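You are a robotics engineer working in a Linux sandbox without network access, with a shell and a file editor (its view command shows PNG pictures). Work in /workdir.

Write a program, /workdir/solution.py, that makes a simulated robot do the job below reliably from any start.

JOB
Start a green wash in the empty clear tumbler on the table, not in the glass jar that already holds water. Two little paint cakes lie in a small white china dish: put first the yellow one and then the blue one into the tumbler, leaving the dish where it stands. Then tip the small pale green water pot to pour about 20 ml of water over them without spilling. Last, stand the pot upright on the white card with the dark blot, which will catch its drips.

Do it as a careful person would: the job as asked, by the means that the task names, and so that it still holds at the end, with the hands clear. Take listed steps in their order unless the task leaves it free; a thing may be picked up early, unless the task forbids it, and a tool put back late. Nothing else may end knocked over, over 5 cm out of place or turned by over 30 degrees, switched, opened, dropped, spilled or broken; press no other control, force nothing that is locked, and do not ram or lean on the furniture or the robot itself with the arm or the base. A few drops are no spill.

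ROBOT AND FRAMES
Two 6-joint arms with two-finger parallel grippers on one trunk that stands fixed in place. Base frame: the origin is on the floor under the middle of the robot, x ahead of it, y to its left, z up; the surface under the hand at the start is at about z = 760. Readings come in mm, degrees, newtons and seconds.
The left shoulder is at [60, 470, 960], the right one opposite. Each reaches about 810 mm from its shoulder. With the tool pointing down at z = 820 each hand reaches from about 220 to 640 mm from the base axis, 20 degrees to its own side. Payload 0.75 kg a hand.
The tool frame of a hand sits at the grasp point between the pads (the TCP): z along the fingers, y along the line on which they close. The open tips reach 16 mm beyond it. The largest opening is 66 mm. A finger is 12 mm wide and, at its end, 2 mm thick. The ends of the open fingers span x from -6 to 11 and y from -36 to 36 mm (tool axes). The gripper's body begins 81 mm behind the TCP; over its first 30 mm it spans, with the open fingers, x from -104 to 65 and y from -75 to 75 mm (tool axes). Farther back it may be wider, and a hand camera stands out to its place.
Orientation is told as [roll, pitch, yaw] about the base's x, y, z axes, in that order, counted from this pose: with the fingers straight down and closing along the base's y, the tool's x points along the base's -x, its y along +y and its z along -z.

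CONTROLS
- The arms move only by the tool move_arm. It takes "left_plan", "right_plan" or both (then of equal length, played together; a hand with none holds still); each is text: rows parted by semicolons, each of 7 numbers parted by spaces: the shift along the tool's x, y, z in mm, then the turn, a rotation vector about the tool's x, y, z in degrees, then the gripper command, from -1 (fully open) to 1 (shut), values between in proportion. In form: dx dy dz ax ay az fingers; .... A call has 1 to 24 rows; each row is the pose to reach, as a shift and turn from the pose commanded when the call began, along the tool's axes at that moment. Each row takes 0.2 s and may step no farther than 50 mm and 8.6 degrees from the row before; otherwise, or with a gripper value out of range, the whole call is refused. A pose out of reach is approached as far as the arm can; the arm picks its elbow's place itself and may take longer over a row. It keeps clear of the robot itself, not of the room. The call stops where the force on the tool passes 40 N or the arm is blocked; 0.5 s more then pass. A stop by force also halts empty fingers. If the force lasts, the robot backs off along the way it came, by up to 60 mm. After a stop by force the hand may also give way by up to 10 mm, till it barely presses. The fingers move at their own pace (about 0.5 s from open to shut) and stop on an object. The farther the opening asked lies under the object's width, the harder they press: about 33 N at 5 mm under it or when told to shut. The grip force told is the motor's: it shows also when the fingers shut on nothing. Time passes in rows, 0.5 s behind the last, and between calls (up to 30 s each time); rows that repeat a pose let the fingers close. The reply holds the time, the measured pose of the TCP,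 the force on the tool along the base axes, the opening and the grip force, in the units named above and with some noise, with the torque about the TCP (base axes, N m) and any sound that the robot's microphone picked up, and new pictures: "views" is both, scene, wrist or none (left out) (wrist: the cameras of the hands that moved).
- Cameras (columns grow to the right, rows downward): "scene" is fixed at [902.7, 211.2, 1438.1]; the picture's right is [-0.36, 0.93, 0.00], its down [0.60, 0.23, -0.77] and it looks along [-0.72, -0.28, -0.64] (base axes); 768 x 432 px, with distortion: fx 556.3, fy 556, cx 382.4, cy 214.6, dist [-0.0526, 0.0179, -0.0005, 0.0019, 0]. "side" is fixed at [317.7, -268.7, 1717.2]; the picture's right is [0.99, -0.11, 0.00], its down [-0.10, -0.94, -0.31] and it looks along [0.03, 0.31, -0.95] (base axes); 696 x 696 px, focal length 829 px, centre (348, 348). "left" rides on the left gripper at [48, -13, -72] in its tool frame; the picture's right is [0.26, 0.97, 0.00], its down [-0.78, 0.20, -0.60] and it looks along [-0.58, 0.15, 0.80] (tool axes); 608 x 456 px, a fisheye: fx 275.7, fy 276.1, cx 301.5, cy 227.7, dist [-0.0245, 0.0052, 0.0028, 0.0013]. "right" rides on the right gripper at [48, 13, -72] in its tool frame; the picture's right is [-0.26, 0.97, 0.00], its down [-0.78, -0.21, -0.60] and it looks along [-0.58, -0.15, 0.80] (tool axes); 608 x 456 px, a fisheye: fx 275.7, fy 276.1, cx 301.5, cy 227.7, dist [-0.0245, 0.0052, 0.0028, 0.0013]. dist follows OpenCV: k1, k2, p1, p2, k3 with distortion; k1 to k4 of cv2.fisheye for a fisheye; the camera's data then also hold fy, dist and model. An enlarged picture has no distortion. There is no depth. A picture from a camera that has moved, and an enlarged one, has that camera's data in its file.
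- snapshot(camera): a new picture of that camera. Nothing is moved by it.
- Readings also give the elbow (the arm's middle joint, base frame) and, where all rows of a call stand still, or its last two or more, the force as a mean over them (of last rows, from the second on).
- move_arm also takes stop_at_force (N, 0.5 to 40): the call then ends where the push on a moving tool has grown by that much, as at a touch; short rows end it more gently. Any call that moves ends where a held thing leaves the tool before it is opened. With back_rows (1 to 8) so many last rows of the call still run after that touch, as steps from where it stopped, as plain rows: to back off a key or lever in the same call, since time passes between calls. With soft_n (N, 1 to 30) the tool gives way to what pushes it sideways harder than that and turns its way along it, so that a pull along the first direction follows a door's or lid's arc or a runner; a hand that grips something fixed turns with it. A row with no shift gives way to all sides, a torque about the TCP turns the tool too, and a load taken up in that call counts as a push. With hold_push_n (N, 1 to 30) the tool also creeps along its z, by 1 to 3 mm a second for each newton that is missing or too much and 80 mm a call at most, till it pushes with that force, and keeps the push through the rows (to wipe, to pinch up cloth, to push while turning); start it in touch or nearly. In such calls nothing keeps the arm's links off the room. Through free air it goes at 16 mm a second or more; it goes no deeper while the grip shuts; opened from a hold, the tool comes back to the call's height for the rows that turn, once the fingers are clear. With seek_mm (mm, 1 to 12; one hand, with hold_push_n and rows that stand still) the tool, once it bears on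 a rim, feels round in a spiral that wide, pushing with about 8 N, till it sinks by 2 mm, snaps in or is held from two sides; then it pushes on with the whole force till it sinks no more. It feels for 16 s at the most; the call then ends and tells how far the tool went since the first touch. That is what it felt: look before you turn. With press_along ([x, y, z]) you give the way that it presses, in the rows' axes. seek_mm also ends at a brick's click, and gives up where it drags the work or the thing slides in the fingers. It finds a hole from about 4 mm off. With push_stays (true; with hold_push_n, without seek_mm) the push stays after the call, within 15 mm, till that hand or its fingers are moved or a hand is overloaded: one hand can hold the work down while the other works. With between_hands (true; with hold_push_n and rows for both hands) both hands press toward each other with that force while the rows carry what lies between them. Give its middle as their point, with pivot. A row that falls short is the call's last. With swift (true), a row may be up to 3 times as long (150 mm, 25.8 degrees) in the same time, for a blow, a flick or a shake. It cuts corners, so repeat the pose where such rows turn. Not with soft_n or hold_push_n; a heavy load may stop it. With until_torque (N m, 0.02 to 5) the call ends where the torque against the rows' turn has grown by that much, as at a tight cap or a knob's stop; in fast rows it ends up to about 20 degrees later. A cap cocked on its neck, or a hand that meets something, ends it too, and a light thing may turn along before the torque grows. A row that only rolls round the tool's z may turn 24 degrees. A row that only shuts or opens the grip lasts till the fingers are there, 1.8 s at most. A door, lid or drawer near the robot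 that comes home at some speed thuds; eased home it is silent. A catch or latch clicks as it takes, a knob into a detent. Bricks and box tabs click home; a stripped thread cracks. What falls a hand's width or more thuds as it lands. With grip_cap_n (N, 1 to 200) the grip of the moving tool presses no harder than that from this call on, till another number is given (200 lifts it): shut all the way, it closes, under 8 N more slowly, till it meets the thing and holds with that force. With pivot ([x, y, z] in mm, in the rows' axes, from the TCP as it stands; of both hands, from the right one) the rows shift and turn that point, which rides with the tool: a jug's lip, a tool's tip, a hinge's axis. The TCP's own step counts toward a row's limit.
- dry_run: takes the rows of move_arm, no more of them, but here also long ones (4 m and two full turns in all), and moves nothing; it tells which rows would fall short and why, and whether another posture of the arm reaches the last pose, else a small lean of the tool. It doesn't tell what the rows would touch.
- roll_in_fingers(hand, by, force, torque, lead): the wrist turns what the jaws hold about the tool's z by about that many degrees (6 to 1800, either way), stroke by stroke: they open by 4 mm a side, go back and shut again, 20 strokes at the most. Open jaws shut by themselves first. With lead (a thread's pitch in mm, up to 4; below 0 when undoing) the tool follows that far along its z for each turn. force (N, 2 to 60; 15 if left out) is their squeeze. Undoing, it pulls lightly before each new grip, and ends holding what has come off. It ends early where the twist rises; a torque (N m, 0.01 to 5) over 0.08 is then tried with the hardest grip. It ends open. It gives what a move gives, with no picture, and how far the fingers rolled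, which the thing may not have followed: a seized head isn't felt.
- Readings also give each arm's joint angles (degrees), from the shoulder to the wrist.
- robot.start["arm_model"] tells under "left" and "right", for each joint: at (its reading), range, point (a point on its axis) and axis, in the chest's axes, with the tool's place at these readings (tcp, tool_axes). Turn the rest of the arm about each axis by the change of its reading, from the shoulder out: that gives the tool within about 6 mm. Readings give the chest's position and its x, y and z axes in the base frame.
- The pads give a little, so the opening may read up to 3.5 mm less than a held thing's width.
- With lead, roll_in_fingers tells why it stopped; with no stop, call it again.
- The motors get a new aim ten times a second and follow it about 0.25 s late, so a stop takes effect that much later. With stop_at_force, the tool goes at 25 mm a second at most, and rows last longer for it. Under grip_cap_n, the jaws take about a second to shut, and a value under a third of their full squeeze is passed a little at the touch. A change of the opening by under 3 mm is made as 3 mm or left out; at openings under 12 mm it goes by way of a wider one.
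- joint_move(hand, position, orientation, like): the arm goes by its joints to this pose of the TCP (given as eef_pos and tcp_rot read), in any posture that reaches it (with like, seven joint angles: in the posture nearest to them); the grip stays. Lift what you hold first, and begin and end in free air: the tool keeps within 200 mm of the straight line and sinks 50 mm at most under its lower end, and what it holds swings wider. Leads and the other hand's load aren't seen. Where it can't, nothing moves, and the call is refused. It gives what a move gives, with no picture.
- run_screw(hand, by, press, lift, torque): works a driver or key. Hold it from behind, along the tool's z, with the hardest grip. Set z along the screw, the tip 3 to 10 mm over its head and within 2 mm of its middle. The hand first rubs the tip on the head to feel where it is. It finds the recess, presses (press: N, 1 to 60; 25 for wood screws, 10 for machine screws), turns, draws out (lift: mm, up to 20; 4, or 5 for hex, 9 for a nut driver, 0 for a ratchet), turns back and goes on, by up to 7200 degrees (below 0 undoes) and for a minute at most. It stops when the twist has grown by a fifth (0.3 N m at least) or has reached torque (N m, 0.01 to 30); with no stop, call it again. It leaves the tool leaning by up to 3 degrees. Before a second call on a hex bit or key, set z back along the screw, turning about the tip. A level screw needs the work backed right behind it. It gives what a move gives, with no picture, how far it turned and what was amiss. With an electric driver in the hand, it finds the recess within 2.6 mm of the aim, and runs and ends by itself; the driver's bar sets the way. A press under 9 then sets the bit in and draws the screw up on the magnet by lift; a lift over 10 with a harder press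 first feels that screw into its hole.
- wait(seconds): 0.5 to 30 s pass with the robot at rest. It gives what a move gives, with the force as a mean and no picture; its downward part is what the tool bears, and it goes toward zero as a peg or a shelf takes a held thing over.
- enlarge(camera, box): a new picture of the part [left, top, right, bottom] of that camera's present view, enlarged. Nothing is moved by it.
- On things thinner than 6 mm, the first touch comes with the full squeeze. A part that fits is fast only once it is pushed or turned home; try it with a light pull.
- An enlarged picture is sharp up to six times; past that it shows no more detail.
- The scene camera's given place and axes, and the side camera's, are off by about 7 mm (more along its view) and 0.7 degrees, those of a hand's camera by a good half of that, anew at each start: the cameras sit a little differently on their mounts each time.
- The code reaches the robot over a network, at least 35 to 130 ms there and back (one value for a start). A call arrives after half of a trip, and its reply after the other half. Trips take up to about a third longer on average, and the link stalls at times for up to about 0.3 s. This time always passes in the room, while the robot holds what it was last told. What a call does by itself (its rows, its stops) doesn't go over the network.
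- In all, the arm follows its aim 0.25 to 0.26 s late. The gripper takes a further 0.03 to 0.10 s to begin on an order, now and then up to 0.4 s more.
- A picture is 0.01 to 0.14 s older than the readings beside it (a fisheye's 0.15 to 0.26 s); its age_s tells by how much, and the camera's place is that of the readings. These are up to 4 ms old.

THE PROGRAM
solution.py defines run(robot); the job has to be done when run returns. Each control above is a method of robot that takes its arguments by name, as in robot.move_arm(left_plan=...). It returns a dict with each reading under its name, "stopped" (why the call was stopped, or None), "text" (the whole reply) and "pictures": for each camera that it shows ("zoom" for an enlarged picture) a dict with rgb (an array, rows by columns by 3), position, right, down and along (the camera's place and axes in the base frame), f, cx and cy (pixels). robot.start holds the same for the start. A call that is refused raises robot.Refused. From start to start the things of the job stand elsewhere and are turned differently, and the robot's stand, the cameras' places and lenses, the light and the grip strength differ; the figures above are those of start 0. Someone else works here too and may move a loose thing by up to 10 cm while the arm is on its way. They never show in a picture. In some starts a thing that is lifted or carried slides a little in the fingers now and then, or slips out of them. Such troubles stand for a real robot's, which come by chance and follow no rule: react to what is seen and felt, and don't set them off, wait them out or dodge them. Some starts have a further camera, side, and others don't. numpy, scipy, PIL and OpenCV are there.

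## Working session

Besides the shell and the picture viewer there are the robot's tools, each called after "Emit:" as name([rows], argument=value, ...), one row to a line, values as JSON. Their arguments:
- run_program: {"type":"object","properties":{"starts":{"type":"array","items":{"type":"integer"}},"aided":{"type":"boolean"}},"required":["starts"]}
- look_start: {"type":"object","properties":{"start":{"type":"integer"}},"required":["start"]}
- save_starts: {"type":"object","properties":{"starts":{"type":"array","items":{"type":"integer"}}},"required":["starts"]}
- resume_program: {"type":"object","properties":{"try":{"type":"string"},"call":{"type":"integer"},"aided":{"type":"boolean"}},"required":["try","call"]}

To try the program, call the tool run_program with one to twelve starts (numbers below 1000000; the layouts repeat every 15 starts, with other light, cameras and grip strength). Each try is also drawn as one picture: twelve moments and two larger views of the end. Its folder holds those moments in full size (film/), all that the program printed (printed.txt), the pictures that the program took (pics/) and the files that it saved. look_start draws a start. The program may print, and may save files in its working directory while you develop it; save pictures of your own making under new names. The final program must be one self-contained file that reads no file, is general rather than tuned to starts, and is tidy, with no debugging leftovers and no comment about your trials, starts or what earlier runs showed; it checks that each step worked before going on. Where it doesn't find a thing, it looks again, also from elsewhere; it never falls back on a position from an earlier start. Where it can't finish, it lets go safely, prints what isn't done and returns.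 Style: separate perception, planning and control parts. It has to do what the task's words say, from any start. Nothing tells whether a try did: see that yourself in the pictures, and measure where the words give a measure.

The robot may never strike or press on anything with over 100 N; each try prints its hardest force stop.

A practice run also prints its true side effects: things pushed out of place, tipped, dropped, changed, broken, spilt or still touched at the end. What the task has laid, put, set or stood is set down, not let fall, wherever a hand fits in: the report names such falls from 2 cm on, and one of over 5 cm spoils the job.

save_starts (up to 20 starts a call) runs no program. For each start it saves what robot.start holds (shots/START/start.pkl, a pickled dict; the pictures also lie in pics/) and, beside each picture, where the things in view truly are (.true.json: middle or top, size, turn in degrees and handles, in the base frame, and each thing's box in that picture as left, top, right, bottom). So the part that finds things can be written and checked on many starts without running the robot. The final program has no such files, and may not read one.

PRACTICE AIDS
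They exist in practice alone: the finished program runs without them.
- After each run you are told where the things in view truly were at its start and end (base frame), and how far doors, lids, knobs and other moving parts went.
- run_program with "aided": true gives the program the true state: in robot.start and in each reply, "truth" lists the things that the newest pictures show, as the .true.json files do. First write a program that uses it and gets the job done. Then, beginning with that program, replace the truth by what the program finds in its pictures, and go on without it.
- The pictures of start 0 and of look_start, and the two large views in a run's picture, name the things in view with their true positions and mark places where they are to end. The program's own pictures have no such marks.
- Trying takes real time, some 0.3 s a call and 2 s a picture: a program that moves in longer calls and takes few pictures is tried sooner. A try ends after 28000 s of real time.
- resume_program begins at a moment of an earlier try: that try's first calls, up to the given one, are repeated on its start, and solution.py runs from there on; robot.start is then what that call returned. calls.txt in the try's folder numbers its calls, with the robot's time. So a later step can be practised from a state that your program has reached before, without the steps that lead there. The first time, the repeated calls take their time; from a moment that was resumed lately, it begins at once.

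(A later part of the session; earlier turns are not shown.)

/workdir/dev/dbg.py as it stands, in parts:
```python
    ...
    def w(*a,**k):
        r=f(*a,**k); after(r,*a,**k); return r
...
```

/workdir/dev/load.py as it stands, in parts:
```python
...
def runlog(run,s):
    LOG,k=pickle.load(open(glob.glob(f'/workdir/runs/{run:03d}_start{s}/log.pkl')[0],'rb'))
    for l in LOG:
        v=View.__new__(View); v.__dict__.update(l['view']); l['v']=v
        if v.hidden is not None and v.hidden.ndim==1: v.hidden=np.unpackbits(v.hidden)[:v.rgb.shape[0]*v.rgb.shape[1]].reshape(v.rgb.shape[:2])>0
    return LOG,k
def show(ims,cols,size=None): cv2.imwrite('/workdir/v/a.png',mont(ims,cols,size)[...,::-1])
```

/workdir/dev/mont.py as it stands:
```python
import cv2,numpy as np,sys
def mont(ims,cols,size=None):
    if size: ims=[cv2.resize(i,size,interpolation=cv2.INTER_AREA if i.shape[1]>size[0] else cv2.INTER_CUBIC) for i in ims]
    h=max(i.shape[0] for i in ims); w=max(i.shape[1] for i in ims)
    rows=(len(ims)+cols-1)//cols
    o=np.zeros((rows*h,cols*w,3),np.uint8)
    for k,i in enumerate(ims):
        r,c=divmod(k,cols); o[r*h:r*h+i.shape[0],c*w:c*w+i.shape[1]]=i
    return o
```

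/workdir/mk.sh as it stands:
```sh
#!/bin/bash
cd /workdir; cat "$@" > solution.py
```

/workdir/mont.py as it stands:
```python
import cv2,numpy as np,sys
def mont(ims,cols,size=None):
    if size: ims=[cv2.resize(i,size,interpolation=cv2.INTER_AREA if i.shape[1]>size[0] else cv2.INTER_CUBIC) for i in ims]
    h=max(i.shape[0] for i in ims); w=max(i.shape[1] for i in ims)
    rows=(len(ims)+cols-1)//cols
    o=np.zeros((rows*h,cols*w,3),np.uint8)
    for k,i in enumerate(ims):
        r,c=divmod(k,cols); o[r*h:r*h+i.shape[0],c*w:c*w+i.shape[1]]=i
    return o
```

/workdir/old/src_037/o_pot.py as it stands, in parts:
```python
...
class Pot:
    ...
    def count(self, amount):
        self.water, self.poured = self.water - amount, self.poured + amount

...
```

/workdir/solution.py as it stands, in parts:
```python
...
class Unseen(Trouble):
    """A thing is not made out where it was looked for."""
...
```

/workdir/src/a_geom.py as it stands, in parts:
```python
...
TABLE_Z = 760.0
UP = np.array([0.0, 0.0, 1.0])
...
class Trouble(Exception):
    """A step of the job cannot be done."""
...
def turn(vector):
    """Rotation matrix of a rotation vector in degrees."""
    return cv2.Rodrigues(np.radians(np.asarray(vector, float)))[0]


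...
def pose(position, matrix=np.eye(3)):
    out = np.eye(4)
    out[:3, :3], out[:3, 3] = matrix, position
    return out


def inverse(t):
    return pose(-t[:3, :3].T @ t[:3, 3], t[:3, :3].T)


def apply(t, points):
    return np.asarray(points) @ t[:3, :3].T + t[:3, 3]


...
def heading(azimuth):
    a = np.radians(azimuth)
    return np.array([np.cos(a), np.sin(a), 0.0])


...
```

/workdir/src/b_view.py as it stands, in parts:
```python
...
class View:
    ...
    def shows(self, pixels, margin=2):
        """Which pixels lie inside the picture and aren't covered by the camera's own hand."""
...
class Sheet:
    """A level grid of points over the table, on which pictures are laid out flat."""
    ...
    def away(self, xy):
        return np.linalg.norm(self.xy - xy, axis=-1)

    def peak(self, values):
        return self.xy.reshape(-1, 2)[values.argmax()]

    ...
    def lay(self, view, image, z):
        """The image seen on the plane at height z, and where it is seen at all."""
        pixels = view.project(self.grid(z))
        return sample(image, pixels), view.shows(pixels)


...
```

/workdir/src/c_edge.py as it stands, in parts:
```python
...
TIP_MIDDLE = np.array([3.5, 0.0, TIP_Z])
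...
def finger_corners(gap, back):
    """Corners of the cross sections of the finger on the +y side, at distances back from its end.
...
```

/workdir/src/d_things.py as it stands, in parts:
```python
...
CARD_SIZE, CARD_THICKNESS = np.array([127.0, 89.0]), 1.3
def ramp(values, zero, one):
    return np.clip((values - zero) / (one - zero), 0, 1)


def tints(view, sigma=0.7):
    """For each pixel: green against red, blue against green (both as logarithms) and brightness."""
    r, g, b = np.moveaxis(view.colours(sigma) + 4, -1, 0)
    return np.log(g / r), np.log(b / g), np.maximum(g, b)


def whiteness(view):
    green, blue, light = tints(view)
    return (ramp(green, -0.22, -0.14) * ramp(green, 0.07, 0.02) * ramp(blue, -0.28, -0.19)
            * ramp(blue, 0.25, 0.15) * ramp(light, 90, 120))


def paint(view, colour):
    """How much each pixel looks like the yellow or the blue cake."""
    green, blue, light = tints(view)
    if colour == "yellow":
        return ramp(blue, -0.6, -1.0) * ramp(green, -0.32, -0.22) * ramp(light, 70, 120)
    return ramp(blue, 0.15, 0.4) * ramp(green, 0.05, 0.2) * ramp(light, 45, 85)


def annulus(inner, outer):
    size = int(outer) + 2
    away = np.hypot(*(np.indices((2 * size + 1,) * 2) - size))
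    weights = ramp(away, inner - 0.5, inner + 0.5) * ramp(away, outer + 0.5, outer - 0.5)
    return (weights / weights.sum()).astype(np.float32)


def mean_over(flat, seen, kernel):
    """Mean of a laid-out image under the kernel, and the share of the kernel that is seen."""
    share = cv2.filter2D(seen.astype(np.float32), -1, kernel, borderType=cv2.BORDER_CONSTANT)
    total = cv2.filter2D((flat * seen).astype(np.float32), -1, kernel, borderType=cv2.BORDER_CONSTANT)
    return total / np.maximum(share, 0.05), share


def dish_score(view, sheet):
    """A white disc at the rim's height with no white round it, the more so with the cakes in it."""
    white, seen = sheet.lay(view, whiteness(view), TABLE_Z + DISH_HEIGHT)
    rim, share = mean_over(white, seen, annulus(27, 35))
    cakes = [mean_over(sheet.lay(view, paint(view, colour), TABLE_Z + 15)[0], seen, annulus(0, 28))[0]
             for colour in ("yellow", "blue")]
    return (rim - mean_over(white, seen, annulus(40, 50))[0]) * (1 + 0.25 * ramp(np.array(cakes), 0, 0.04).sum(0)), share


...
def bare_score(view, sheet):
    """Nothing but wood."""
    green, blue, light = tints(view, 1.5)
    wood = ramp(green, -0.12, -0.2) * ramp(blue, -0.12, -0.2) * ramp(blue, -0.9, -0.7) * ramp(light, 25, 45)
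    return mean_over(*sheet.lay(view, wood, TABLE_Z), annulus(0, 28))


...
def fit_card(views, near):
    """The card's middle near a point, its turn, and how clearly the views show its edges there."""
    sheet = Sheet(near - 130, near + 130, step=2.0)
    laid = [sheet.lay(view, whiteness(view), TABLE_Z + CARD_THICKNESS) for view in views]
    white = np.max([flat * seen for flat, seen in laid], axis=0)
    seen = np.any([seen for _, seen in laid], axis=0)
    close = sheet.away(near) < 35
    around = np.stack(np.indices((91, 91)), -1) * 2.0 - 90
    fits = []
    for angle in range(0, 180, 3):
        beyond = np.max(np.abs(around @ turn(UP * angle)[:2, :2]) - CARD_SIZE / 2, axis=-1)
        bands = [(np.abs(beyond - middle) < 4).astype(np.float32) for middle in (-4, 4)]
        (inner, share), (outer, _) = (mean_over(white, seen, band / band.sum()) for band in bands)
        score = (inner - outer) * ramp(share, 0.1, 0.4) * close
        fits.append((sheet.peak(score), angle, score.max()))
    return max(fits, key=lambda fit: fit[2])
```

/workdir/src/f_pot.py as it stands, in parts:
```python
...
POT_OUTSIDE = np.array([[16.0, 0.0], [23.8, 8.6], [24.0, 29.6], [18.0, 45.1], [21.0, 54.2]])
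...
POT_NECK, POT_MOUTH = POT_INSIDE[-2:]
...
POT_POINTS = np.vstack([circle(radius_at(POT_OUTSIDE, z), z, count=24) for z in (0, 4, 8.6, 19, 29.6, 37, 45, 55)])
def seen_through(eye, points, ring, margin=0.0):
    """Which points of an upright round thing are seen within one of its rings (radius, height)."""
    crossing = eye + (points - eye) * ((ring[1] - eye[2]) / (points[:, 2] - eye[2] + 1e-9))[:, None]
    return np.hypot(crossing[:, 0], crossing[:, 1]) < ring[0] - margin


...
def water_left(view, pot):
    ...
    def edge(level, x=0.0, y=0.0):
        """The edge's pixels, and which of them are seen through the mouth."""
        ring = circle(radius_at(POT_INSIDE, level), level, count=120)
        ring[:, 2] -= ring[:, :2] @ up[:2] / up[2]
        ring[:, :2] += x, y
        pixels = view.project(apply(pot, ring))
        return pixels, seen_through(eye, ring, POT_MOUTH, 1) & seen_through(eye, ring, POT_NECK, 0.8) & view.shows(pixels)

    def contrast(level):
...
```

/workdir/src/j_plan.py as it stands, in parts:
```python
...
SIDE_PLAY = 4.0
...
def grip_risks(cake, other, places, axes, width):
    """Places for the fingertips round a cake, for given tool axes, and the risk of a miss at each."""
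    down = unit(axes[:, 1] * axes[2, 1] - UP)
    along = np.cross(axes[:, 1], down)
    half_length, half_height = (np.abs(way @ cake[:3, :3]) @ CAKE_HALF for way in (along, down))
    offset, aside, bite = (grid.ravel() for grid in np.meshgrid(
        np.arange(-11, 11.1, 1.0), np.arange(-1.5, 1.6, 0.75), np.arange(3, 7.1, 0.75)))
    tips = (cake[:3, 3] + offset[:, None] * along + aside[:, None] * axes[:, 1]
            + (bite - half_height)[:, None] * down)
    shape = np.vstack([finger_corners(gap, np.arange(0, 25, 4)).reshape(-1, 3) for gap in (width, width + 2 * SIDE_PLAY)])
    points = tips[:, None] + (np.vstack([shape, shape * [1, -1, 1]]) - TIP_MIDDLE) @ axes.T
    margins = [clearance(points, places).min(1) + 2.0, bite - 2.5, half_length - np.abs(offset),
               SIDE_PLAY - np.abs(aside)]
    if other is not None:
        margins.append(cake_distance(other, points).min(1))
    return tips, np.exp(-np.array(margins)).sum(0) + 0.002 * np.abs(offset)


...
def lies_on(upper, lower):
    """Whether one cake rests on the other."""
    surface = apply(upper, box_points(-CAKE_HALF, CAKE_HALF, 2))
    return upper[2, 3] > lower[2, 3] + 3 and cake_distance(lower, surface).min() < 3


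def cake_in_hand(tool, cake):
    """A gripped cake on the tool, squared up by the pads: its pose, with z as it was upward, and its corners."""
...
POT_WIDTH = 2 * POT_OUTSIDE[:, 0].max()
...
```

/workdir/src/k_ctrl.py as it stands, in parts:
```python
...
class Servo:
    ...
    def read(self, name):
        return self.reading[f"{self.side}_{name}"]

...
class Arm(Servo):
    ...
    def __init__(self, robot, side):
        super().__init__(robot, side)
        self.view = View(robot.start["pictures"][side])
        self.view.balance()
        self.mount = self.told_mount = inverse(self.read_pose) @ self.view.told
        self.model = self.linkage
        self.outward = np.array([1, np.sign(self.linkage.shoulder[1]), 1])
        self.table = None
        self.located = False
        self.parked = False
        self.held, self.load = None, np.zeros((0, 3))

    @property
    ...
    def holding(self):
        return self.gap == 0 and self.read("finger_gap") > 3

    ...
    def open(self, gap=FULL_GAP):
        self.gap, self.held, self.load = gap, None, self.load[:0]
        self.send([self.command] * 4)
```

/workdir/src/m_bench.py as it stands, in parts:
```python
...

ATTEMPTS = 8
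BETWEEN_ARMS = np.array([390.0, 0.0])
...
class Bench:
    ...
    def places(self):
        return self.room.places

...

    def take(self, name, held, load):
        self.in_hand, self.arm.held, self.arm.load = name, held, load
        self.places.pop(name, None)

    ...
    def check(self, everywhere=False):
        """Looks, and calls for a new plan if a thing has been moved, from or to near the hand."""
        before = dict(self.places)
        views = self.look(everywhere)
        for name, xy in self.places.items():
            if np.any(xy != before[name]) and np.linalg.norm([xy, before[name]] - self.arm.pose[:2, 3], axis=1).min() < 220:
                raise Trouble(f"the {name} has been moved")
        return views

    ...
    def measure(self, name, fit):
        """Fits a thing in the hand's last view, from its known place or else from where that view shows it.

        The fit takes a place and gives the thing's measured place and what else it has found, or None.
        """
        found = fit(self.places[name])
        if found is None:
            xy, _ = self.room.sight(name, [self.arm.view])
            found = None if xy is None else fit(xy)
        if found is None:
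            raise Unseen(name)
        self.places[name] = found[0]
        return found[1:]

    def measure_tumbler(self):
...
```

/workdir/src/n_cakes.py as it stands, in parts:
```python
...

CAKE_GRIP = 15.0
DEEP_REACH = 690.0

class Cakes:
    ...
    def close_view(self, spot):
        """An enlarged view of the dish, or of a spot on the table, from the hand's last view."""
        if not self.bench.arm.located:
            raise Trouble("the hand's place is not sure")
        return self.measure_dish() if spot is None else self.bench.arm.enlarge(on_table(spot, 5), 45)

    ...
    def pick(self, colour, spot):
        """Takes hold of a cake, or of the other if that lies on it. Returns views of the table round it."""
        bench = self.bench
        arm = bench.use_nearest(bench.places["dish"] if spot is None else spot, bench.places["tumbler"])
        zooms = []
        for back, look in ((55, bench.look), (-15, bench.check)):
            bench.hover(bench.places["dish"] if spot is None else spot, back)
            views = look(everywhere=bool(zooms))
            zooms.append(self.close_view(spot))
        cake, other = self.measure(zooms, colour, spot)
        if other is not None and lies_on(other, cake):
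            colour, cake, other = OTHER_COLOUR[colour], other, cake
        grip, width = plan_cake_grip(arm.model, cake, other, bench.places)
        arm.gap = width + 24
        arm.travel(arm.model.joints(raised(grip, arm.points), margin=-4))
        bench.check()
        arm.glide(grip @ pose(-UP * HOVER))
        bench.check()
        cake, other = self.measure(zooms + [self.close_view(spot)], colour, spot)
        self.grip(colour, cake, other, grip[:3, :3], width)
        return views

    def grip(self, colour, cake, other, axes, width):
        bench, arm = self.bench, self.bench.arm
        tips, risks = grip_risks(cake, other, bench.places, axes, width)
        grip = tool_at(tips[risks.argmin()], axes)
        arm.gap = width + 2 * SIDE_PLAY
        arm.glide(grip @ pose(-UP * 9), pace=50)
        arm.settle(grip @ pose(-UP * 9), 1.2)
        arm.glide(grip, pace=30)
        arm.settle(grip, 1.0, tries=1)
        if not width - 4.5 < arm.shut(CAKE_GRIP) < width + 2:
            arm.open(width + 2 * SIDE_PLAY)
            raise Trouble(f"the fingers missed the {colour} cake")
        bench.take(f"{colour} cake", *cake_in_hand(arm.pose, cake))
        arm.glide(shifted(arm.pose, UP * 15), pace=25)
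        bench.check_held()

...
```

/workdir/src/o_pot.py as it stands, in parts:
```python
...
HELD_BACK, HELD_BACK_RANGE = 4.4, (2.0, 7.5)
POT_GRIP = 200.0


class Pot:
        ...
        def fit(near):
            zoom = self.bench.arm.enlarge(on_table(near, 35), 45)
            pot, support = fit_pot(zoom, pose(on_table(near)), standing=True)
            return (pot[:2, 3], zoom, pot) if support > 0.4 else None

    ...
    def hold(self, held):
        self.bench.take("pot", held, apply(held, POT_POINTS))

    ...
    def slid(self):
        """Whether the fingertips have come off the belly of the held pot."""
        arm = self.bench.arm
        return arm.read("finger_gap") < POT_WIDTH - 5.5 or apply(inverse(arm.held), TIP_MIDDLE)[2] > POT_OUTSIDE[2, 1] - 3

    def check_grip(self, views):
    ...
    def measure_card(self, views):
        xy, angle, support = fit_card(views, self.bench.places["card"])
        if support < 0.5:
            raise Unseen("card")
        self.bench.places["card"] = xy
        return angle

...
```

```bash
cd /workdir && python3 - <<'E'
import re
def sub(f,a,b,n=1):
    s=open(f).read(); assert s.count(a)==n,(f,a,s.count(a)); open(f,'w').write(s.replace(a,b))
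# 1 least gap
sub('src/k_ctrl.py','''        self.held, self.load = None, np.zeros((0, 3))
''','''        self.held, self.load, self.least_gap = None, np.zeros((0, 3)), 0.0
''')
sub('src/k_ctrl.py','''return self.gap == 0 and self.read("finger_gap") > 3''','''return self.gap == 0 and self.read("finger_gap") > self.least_gap''')
sub('src/m_bench.py','''    def take(self, name, held, load):
        self.in_hand, self.arm.held, self.arm.load = name, held, load
''','''    def take(self, name, held, load, least_gap):
        """Notes what the hand holds, its pose and points on the tool, and the gap under which it is lost."""
        self.in_hand, self.arm.held, self.arm.load, self.arm.least_gap = name, held, load, least_gap
''')
sub('src/n_cakes.py','''bench.take(f"{colour} cake", *cake_in_hand(arm.pose, cake))''','''bench.take(f"{colour} cake", *cake_in_hand(arm.pose, cake), CAKE_LEAST_GAP)''')
sub('src/n_cakes.py','''CAKE_GRIP = 15.0
''','''CAKE_GRIP, CAKE_LEAST_GAP = 15.0, 5.5
''')
sub('src/o_pot.py','''self.bench.take("pot", held, apply(held, POT_POINTS))''','''self.bench.take("pot", held, apply(held, POT_POINTS), POT_LEAST_GAP)''')
sub('src/o_pot.py','''POT_GRIP = 200.0
''','''POT_GRIP, POT_LEAST_GAP = 200.0, 22.0
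''')
# 2 measure
sub('src/m_bench.py','ATTEMPTS = 8','ATTEMPTS = 12')
sub('src/m_bench.py','''        self.places[name] = found[0]
        return found[1:]
''','''        known, self.places[name] = self.places[name], found[0]
        if np.linalg.norm(found[0] - known) > 15:
            raise Trouble(f"the {name} has been moved")
        return found[1:]
''')
sub('src/n_cakes.py','''        cake, other = self.measure(zooms + [self.close_view(spot)], colour, spot)
''','''        cake, other = self.measure(zooms + [self.close_view(spot)], colour, spot)
        if other is not None and lies_on(other, cake):
            raise Trouble(f"the {colour} cake is covered")
''')
# 3 card
sub('src/d_things.py','''def paint(view, colour):''','''def woodiness(view):
    green, blue, light = tints(view, 1.5)
    return ramp(green, -0.12, -0.2) * ramp(blue, -0.12, -0.2) * ramp(blue, -0.9, -0.7) * ramp(light, 25, 45)


def paint(view, colour):''')
sub('src/d_things.py','''    green, blue, light = tints(view, 1.5)
    wood = ramp(green, -0.12, -0.2) * ramp(blue, -0.12, -0.2) * ramp(blue, -0.9, -0.7) * ramp(light, 25, 45)
    return mean_over(*sheet.lay(view, wood, TABLE_Z), annulus(0, 28))''','''    return mean_over(*sheet.lay(view, woodiness(view), TABLE_Z), annulus(0, 28))''')
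E
cat > v/t42.py <<'E'
exec(open('/workdir/dev/load.py').read())
import re
old_fit=fit_card
def new_fit(views, near):
    sheet = Sheet(near - 130, near + 130, step=2.0)
    laid = [sheet.lay(view, np.dstack([whiteness(view), woodiness(view)]), TABLE_Z + CARD_THICKNESS) for view in views]
    white, wood = np.moveaxis(np.max([flat * seen[..., None] for flat, seen in laid], axis=0), -1, 0)
    seen = np.maximum(white, wood) > 0.5
    close = sheet.away(near) < 35
    around = np.stack(np.indices((91, 91)), -1) * 2.0 - 90
    fits = []
    for angle in range(0, 180, 3):
        beyond = np.max(np.abs(around @ turn(UP * angle)[:2, :2]) - CARD_SIZE / 2, axis=-1)
        bands = [(np.abs(beyond - middle) < 4).astype(np.float32) for middle in (-4, 4)]
        (inner, share), (outer, _) = (mean_over(white, seen, band / band.sum()) for band in bands)
        score = (inner - outer) * ramp(share, 0.1, 0.4) * close
        fits.append((sheet.peak(score), angle, score.max()))
    return max(fits, key=lambda fit: fit[2])
rng=np.random.default_rng(0)
for d in sorted(glob.glob('/workdir/runs/038_start*')+glob.glob('/workdir/runs/040_start*')):
    run=int(d.split('/')[-1][:3]); s=int(d.split('start')[-1]); L,k=runlog(run,s); N=open(d+'/notes.txt').read()
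    out=[]
    ms=re.findall(r'\[\d+/(\d+)\] card \[ *([-\d.]+) +([-\d.]+) *\] (\d+) ([\d.]+)',N)
    if not ms: continue
    ref=np.array([float(ms[-1][1]),float(ms[-1][2])])
    for n,x,y,a,sup in ms[:3]:
        i=int(n)-1
        while L[i]['tag']!='look': i-=1
        views=[L[i]['v']]+[l['v'] for l in L[i+1:i+2] if l['tag']=='fixed']   # hand + scene only
        o=old_fit(views,ref); w=new_fit(views,ref)
        off=ref+70*heading(rng.uniform(0,360))[:2]; f=new_fit(views,off)
        out.append(f'old {o[2]:.2f} e{np.linalg.norm(o[0]-ref):.0f} new {w[2]:.2f} e{np.linalg.norm(w[0]-ref):.0f} false {f[2]:.2f} e{np.linalg.norm(f[0]-ref):.0f}')
    print(run,s,' | '.join(out))
E
time python3 v/t42.py
```

```text
38 30 old 0.63 e2 new 0.87 e2 false 0.37 e36 | old 0.63 e0 new 0.82 e0 false 0.28 e42 | old 0.88 e0 new 0.88 e0 false 0.24 e38
38 31 old 0.58 e0 new 0.75 e0 false 0.23 e43 | old 0.56 e2 new 0.73 e2 false 0.28 e37 | old 0.80 e0 new 0.81 e0 false 0.29 e58
38 32 old 0.57 e0 new 0.90 e0 false 0.15 e41 | old 0.75 e0 new 0.94 e0 false 0.22 e44 | old 0.87 e0 new 0.87 e0 false 0.17 e39
38 33 old 0.62 e2 new 0.84 e2 false 0.23 e36 | old 0.66 e2 new 0.83 e2 false 0.30 e36 | old 0.86 e0 new 0.85 e0 false 0.32 e50
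38 34 old 0.77 e0 new 0.85 e0 false 0.22 e50 | old 0.77 e2 new 0.84 e2 false 0.18 e45 | old 0.83 e0 new 0.83 e0 false 0.35 e38
38 35 old 0.80 e0 new 0.89 e0 false 0.42 e35 | old 0.77 e0 new 0.90 e0 false 0.20 e51 | old 0.91 e0 new 0.91 e0 false 0.15 e86
38 36 old 0.74 e0 new 0.84 e0 false 0.18 e54 | old 0.74 e0 new 0.83 e0 false 0.28 e48 | old 0.82 e0 new 0.82 e0 false 0.17 e37
38 37 old 0.71 e0 new 0.85 e0 false 0.41 e36 | old 0.68 e0 new 0.84 e0 false 0.39 e50 | old 0.88 e0 new 0.88 e0 false 0.36 e36
38 38 old 0.65 e2 new 0.74 e0 false 0.20 e44 | old 0.65 e0 new 0.72 e0 false 0.23 e76 | old 0.77 e0 new 0.77 e0 false 0.23 e36
38 39 old 0.44 e0 new 0.86 e0 false 0.17 e70 | old 0.47 e0 new 0.86 e0 false 0.51 e48 | old 0.88 e0 new 0.88 e0 false 0.37 e38
38 40 old 0.61 e0 new 0.89 e0 false 0.18 e95 | old 0.65 e0 new 0.83 e0 false 0.23 e104 | old 0.89 e0 new 0.89 e0 false 0.18 e36
38 41 old 0.63 e2 new 0.76 e2 false 0.19 e37 | old 0.65 e2 new 0.77 e2 false 0.31 e37 | old 0.85 e0 new 0.85 e0 false 0.22 e41
40 21 old 0.69 e0 new 0.83 e0 false 0.24 e36 | old 0.73 e0 new 0.84 e0 false 0.36 e42 | old 0.84 e0 new 0.85 e0 false 0.36 e37
40 26 old 0.70 e0 new 0.88 e0 false 0.15 e104 | old 0.72 e0 new 0.87 e0 false 0.53 e43 | old 0.88 e0 new 0.88 e0 false 0.23 e43
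40 36 old 0.77 e0 new 0.84 e0 false 0.24 e39 | old 0.79 e0 new 0.84 e0 false 0.27 e44 | old 0.82 e0 new 0.82 e0 false 0.32 e36
40 45 old 0.74 e0 new 0.83 e0 false 0.20 e36 | old 0.70 e0 new 0.77 e0 false 0.29 e47 | old 0.80 e0 new 0.81 e0 false 0.17 e50
40 46 old 0.65 e2 new 0.80 e2 false 0.24 e36 | old 0.65 e2 new 0.78 e2 false 0.29 e42 | old 0.82 e0 new 0.82 e0 false 0.33 e41
40 50 old 0.74 e0 new 0.89 e0 false 0.36 e41 | old 0.73 e0 new 0.88 e0 false 0.23 e45 | old 0.89 e0 new 0.89 e0 false 0.18 e36
40 52 old 0.60 e2 new 0.82 e0 false 0.38 e38 | old 0.52 e2 new 0.86 e0 false 0.25 e35 | old 0.84 e0 new 0.84 e0 false 0.27 e45
40 53 old 0.46 e0 new 0.87 e3 false 0.39 e37 | old 0.46 e0 new 0.87 e0 false 0.18 e38 | old 0.76 e2 new 0.76 e0 false 0.22 e58
40 54 old 0.52 e0 new 0.95 e0 false 0.33 e36 | old 0.54 e0 new 0.95 e0 false 0.27 e98 | old 0.82 e0 new 0.92 e0 false 0.35 e45
40 57 old 0.53 e2 new 0.86 e2 false 0.44 e42 | old 0.63 e2 new 0.86 e2 false 0.24 e36 | old 0.89 e0 new 0.89 e0 false 0.22 e42
real	1m27.742s
user	1m26.342s
sys	0m1.140s
```

```bash
cd /workdir && python3 - <<'E'
import re
def sub(f,a,b,n=1):
    s=open(f).read(); assert s.count(a)==n,(f,a,s.count(a)); open(f,'w').write(s.replace(a,b))
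sub('src/d_things.py','''    """The card's middle near a point, its turn, and how clearly the views show its edges there."""
    sheet = Sheet(near - 130, near + 130, step=2.0)
    laid = [sheet.lay(view, whiteness(view), TABLE_Z + CARD_THICKNESS) for view in views]
    white = np.max([flat * seen for flat, seen in laid], axis=0)
    seen = np.any([seen for _, seen in laid], axis=0)
''','''    """The card's middle near a point, its turn, and how clearly the views show its edges there.

    What is neither white nor wood stands in the way, and counts as unseen.
    """
    sheet = Sheet(near - 130, near + 130, step=2.0)
    laid = [sheet.lay(view, np.dstack([whiteness(view), woodiness(view)]), TABLE_Z + CARD_THICKNESS) for view in views]
    white, wood = np.moveaxis(np.max([flat * seen[..., None] for flat, seen in laid], axis=0), -1, 0)
    seen = np.maximum(white, wood) > 0.5
''')
sub('src/o_pot.py','''        if support < 0.5:
            raise Unseen("card")''','''        if support < 0.55:
            raise Unseen("card")''')
for f in ('b_view','c_edge','e_cake','f_pot'):
    p=f'src/{f}.py'; L=open(p).read().split('\n'); K=[l for l in L if '.info =' not in l]; print(f,len(L)-len(K)); open(p,'w').write('\n'.join(K))
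E
./mk.sh src/*.py; awk 'length>120{print FILENAME": "FNR": "length}' src/*.py; python3 - <<'E'
import ast,collections
src=open('/workdir/solution.py').read(); t=ast.parse(src)
names=collections.Counter()
for n in ast.walk(t):
    if isinstance(n,ast.Name) and isinstance(n.ctx,ast.Load): names[n.id]+=1
    if isinstance(n,ast.Attribute) and isinstance(n.ctx,ast.Load): names[n.attr]+=1
for n in ast.walk(t):
    if isinstance(n,(ast.FunctionDef,ast.ClassDef)) and not names[n.name] and not n.name.startswith('__'): print('unused def',n.name)
    if isinstance(n,ast.Name) and isinstance(n.ctx,ast.Store) and not names[n.id] and n.id!='_': print('unused var',n.id,n.lineno)
    if isinstance(n,ast.Attribute) and isinstance(n.ctx,ast.Store) and not names[n.attr]: print('unused attr',n.attr,n.lineno)
for f in ast.walk(t):
    if isinstance(f,ast.FunctionDef):
        loads={n.id for n in ast.walk(f) if isinstance(n,ast.Name) and isinstance(n.ctx,ast.Load)}
        for n in ast.walk(f):
            if isinstance(n,ast.Name) and isinstance(n.ctx,ast.Store) and n.id not in loads and n.id!='_': print('local unused',f.name,n.id)
        for a in f.args.args:
            if a.arg not in loads and a.arg!='self': print('arg unused',f.name,a.arg)
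print(len(src.split('\n')))
E
```

```text
b_view 1
c_edge 1
e_cake 1
f_pot 1
src/d_things.py: 59: 121
src/f_pot.py: 99: 122
src/j_plan.py: 20: 122
src/m_bench.py: 149: 124
src/o_pot.py: 58: 122
unused def run
2357
```

```bash
cd /workdir && python3 - <<'E'
def sub(f,a,b,n=1):
    s=open(f).read(); assert s.count(a)==n,(f,a,s.count(a)); open(f,'w').write(s.replace(a,b))
sub('src/d_things.py','''    return (rim - mean_over(white, seen, annulus(40, 50))[0]) * (1 + 0.25 * ramp(np.array(cakes), 0, 0.04).sum(0)), share
''','''    around = mean_over(white, seen, annulus(40, 50))[0]
    return (rim - around) * (1 + 0.25 * ramp(np.array(cakes), 0, 0.04).sum(0)), share
''')
sub('src/f_pot.py','''        return pixels, seen_through(eye, ring, POT_MOUTH, 1) & seen_through(eye, ring, POT_NECK, 0.8) & view.shows(pixels)
''','''        in_sight = seen_through(eye, ring, POT_MOUTH, 1) & seen_through(eye, ring, POT_NECK, 0.8)
        return pixels, in_sight & view.shows(pixels)
''')
sub('src/j_plan.py','''    shape = np.vstack([finger_corners(gap, np.arange(0, 25, 4)).reshape(-1, 3) for gap in (width, width + 2 * SIDE_PLAY)])
''','''    shape = np.vstack([finger_corners(width + play, np.arange(0, 25, 4)).reshape(-1, 3) for play in (0, 2 * SIDE_PLAY)])
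''')
sub('src/m_bench.py','''            if np.any(xy != before[name]) and np.linalg.norm([xy, before[name]] - self.arm.pose[:2, 3], axis=1).min() < 220:
''','''            near = np.linalg.norm([xy, before[name]] - self.arm.pose[:2, 3], axis=1).min() < 220
            if near and np.any(xy != before[name]):
''')
sub('src/o_pot.py','''        return arm.read("finger_gap") < POT_WIDTH - 5.5 or apply(inverse(arm.held), TIP_MIDDLE)[2] > POT_OUTSIDE[2, 1] - 3
''','''        tips = apply(inverse(arm.held), TIP_MIDDLE)
        return arm.read("finger_gap") < POT_WIDTH - 5.5 or tips[2] > POT_OUTSIDE[2, 1] - 3
''')
E
awk 'length>120{print FILENAME": "FNR": "length}' src/*.py; ./mk.sh src/*.py dev/dbg.py; python3 -c "import solution" ; ls shots/3 shots/3/pics | head -30; python3 - <<'E'
import json,glob
for s in range(15):
    f=sorted(glob.glob(f'/workdir/shots/{s}/pics/*scene*.true.json'))[0]; T=json.load(open(f))
    T=T if isinstance(T,list) else T.get('things',T)
    print(s,[(t['name'],[round(x) for x in (t.get('middle') or t.get('top'))[:2]]) for t in T if 'cake' not in t['name']])
E
```

```text
shots/3:
pics
start.pkl

shots/3/pics:
000_left.json
000_left.png
000_left.true.json
000_right.json
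000_right.png
000_right.true.json
000_scene.json
000_scene.png
000_scene.true.json
000_side.json
000_side.png
000_side.true.jsonTraceback (most recent call last):
  File "<stdin>", line 5, in <module>
TypeError: 'NoneType' object is not subscriptable
```

View /workdir/start0/pics/000_scene.png

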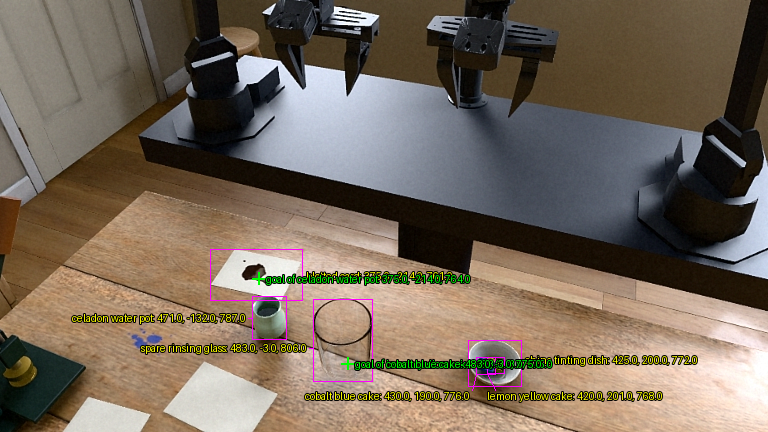

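```bash
cd /workdir && python3 - <<'E'
import json,glob
print(open('/workdir/shots/3/pics/000_side.true.json').read()[:900])
E
cat > v/t43.py <<'E'
exec(open('/workdir/dev/load.py').read())
ims=[]
for s in (0,3,4,8,11,14):
    p=pickle.load(open(f'/workdir/shots/{s}/start.pkl','rb'))['pictures']
    ims.append(cv2.resize(p['side']['rgb'] if 'side' in p else p['scene']['rgb'],(464,464)))
show(ims,3)
E
python3 v/t43.py
```

```text
{"time_s": 0.0, "things": [{"name": "lemon yellow cake", "centre": [370.0, 351.0, 768.0], "size": [24.0, 16.0, 8.0], "yaw": -90.0, "tilt": 0, "foot_top_z": [764.0, 772.0], "box": [533, 260, 554, 280]}, {"name": "spare rinsing glass", "centre": [286.0, 230.0, 806.0], "size": [80.0, 78.0, 92.0], "yaw": -23.0, "tilt": 0, "foot_top_z": [760.0, 852.0], "box": [402, 254, 472, 334]}, {"name": "cobalt blue cake", "centre": [380.0, 340.0, 776.0], "size": [24.0, 16.0, 8.0], "yaw": -92.0, "tilt": 10, "foot_top_z": [770.0, 781.0], "box": [535, 270, 558, 292]}, {"name": "celadon water pot", "centre": [438.0, 167.0, 787.0], "size": [48.0, 47.0, 55.0], "yaw": 112.0, "tilt": 0, "foot_top_z": [760.0, 815.0], "box": [481, 398, 526, 441]}, {"name": "blotted card", "centre": [304.0, 30.0, 761.0], "size": [127.0, 89.0, 2.0], "yaw": 27.0, "tilt": 0, "foot_top_z": [760.0, 761.0], "box": [284, 398, 401, 490]}, 
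```

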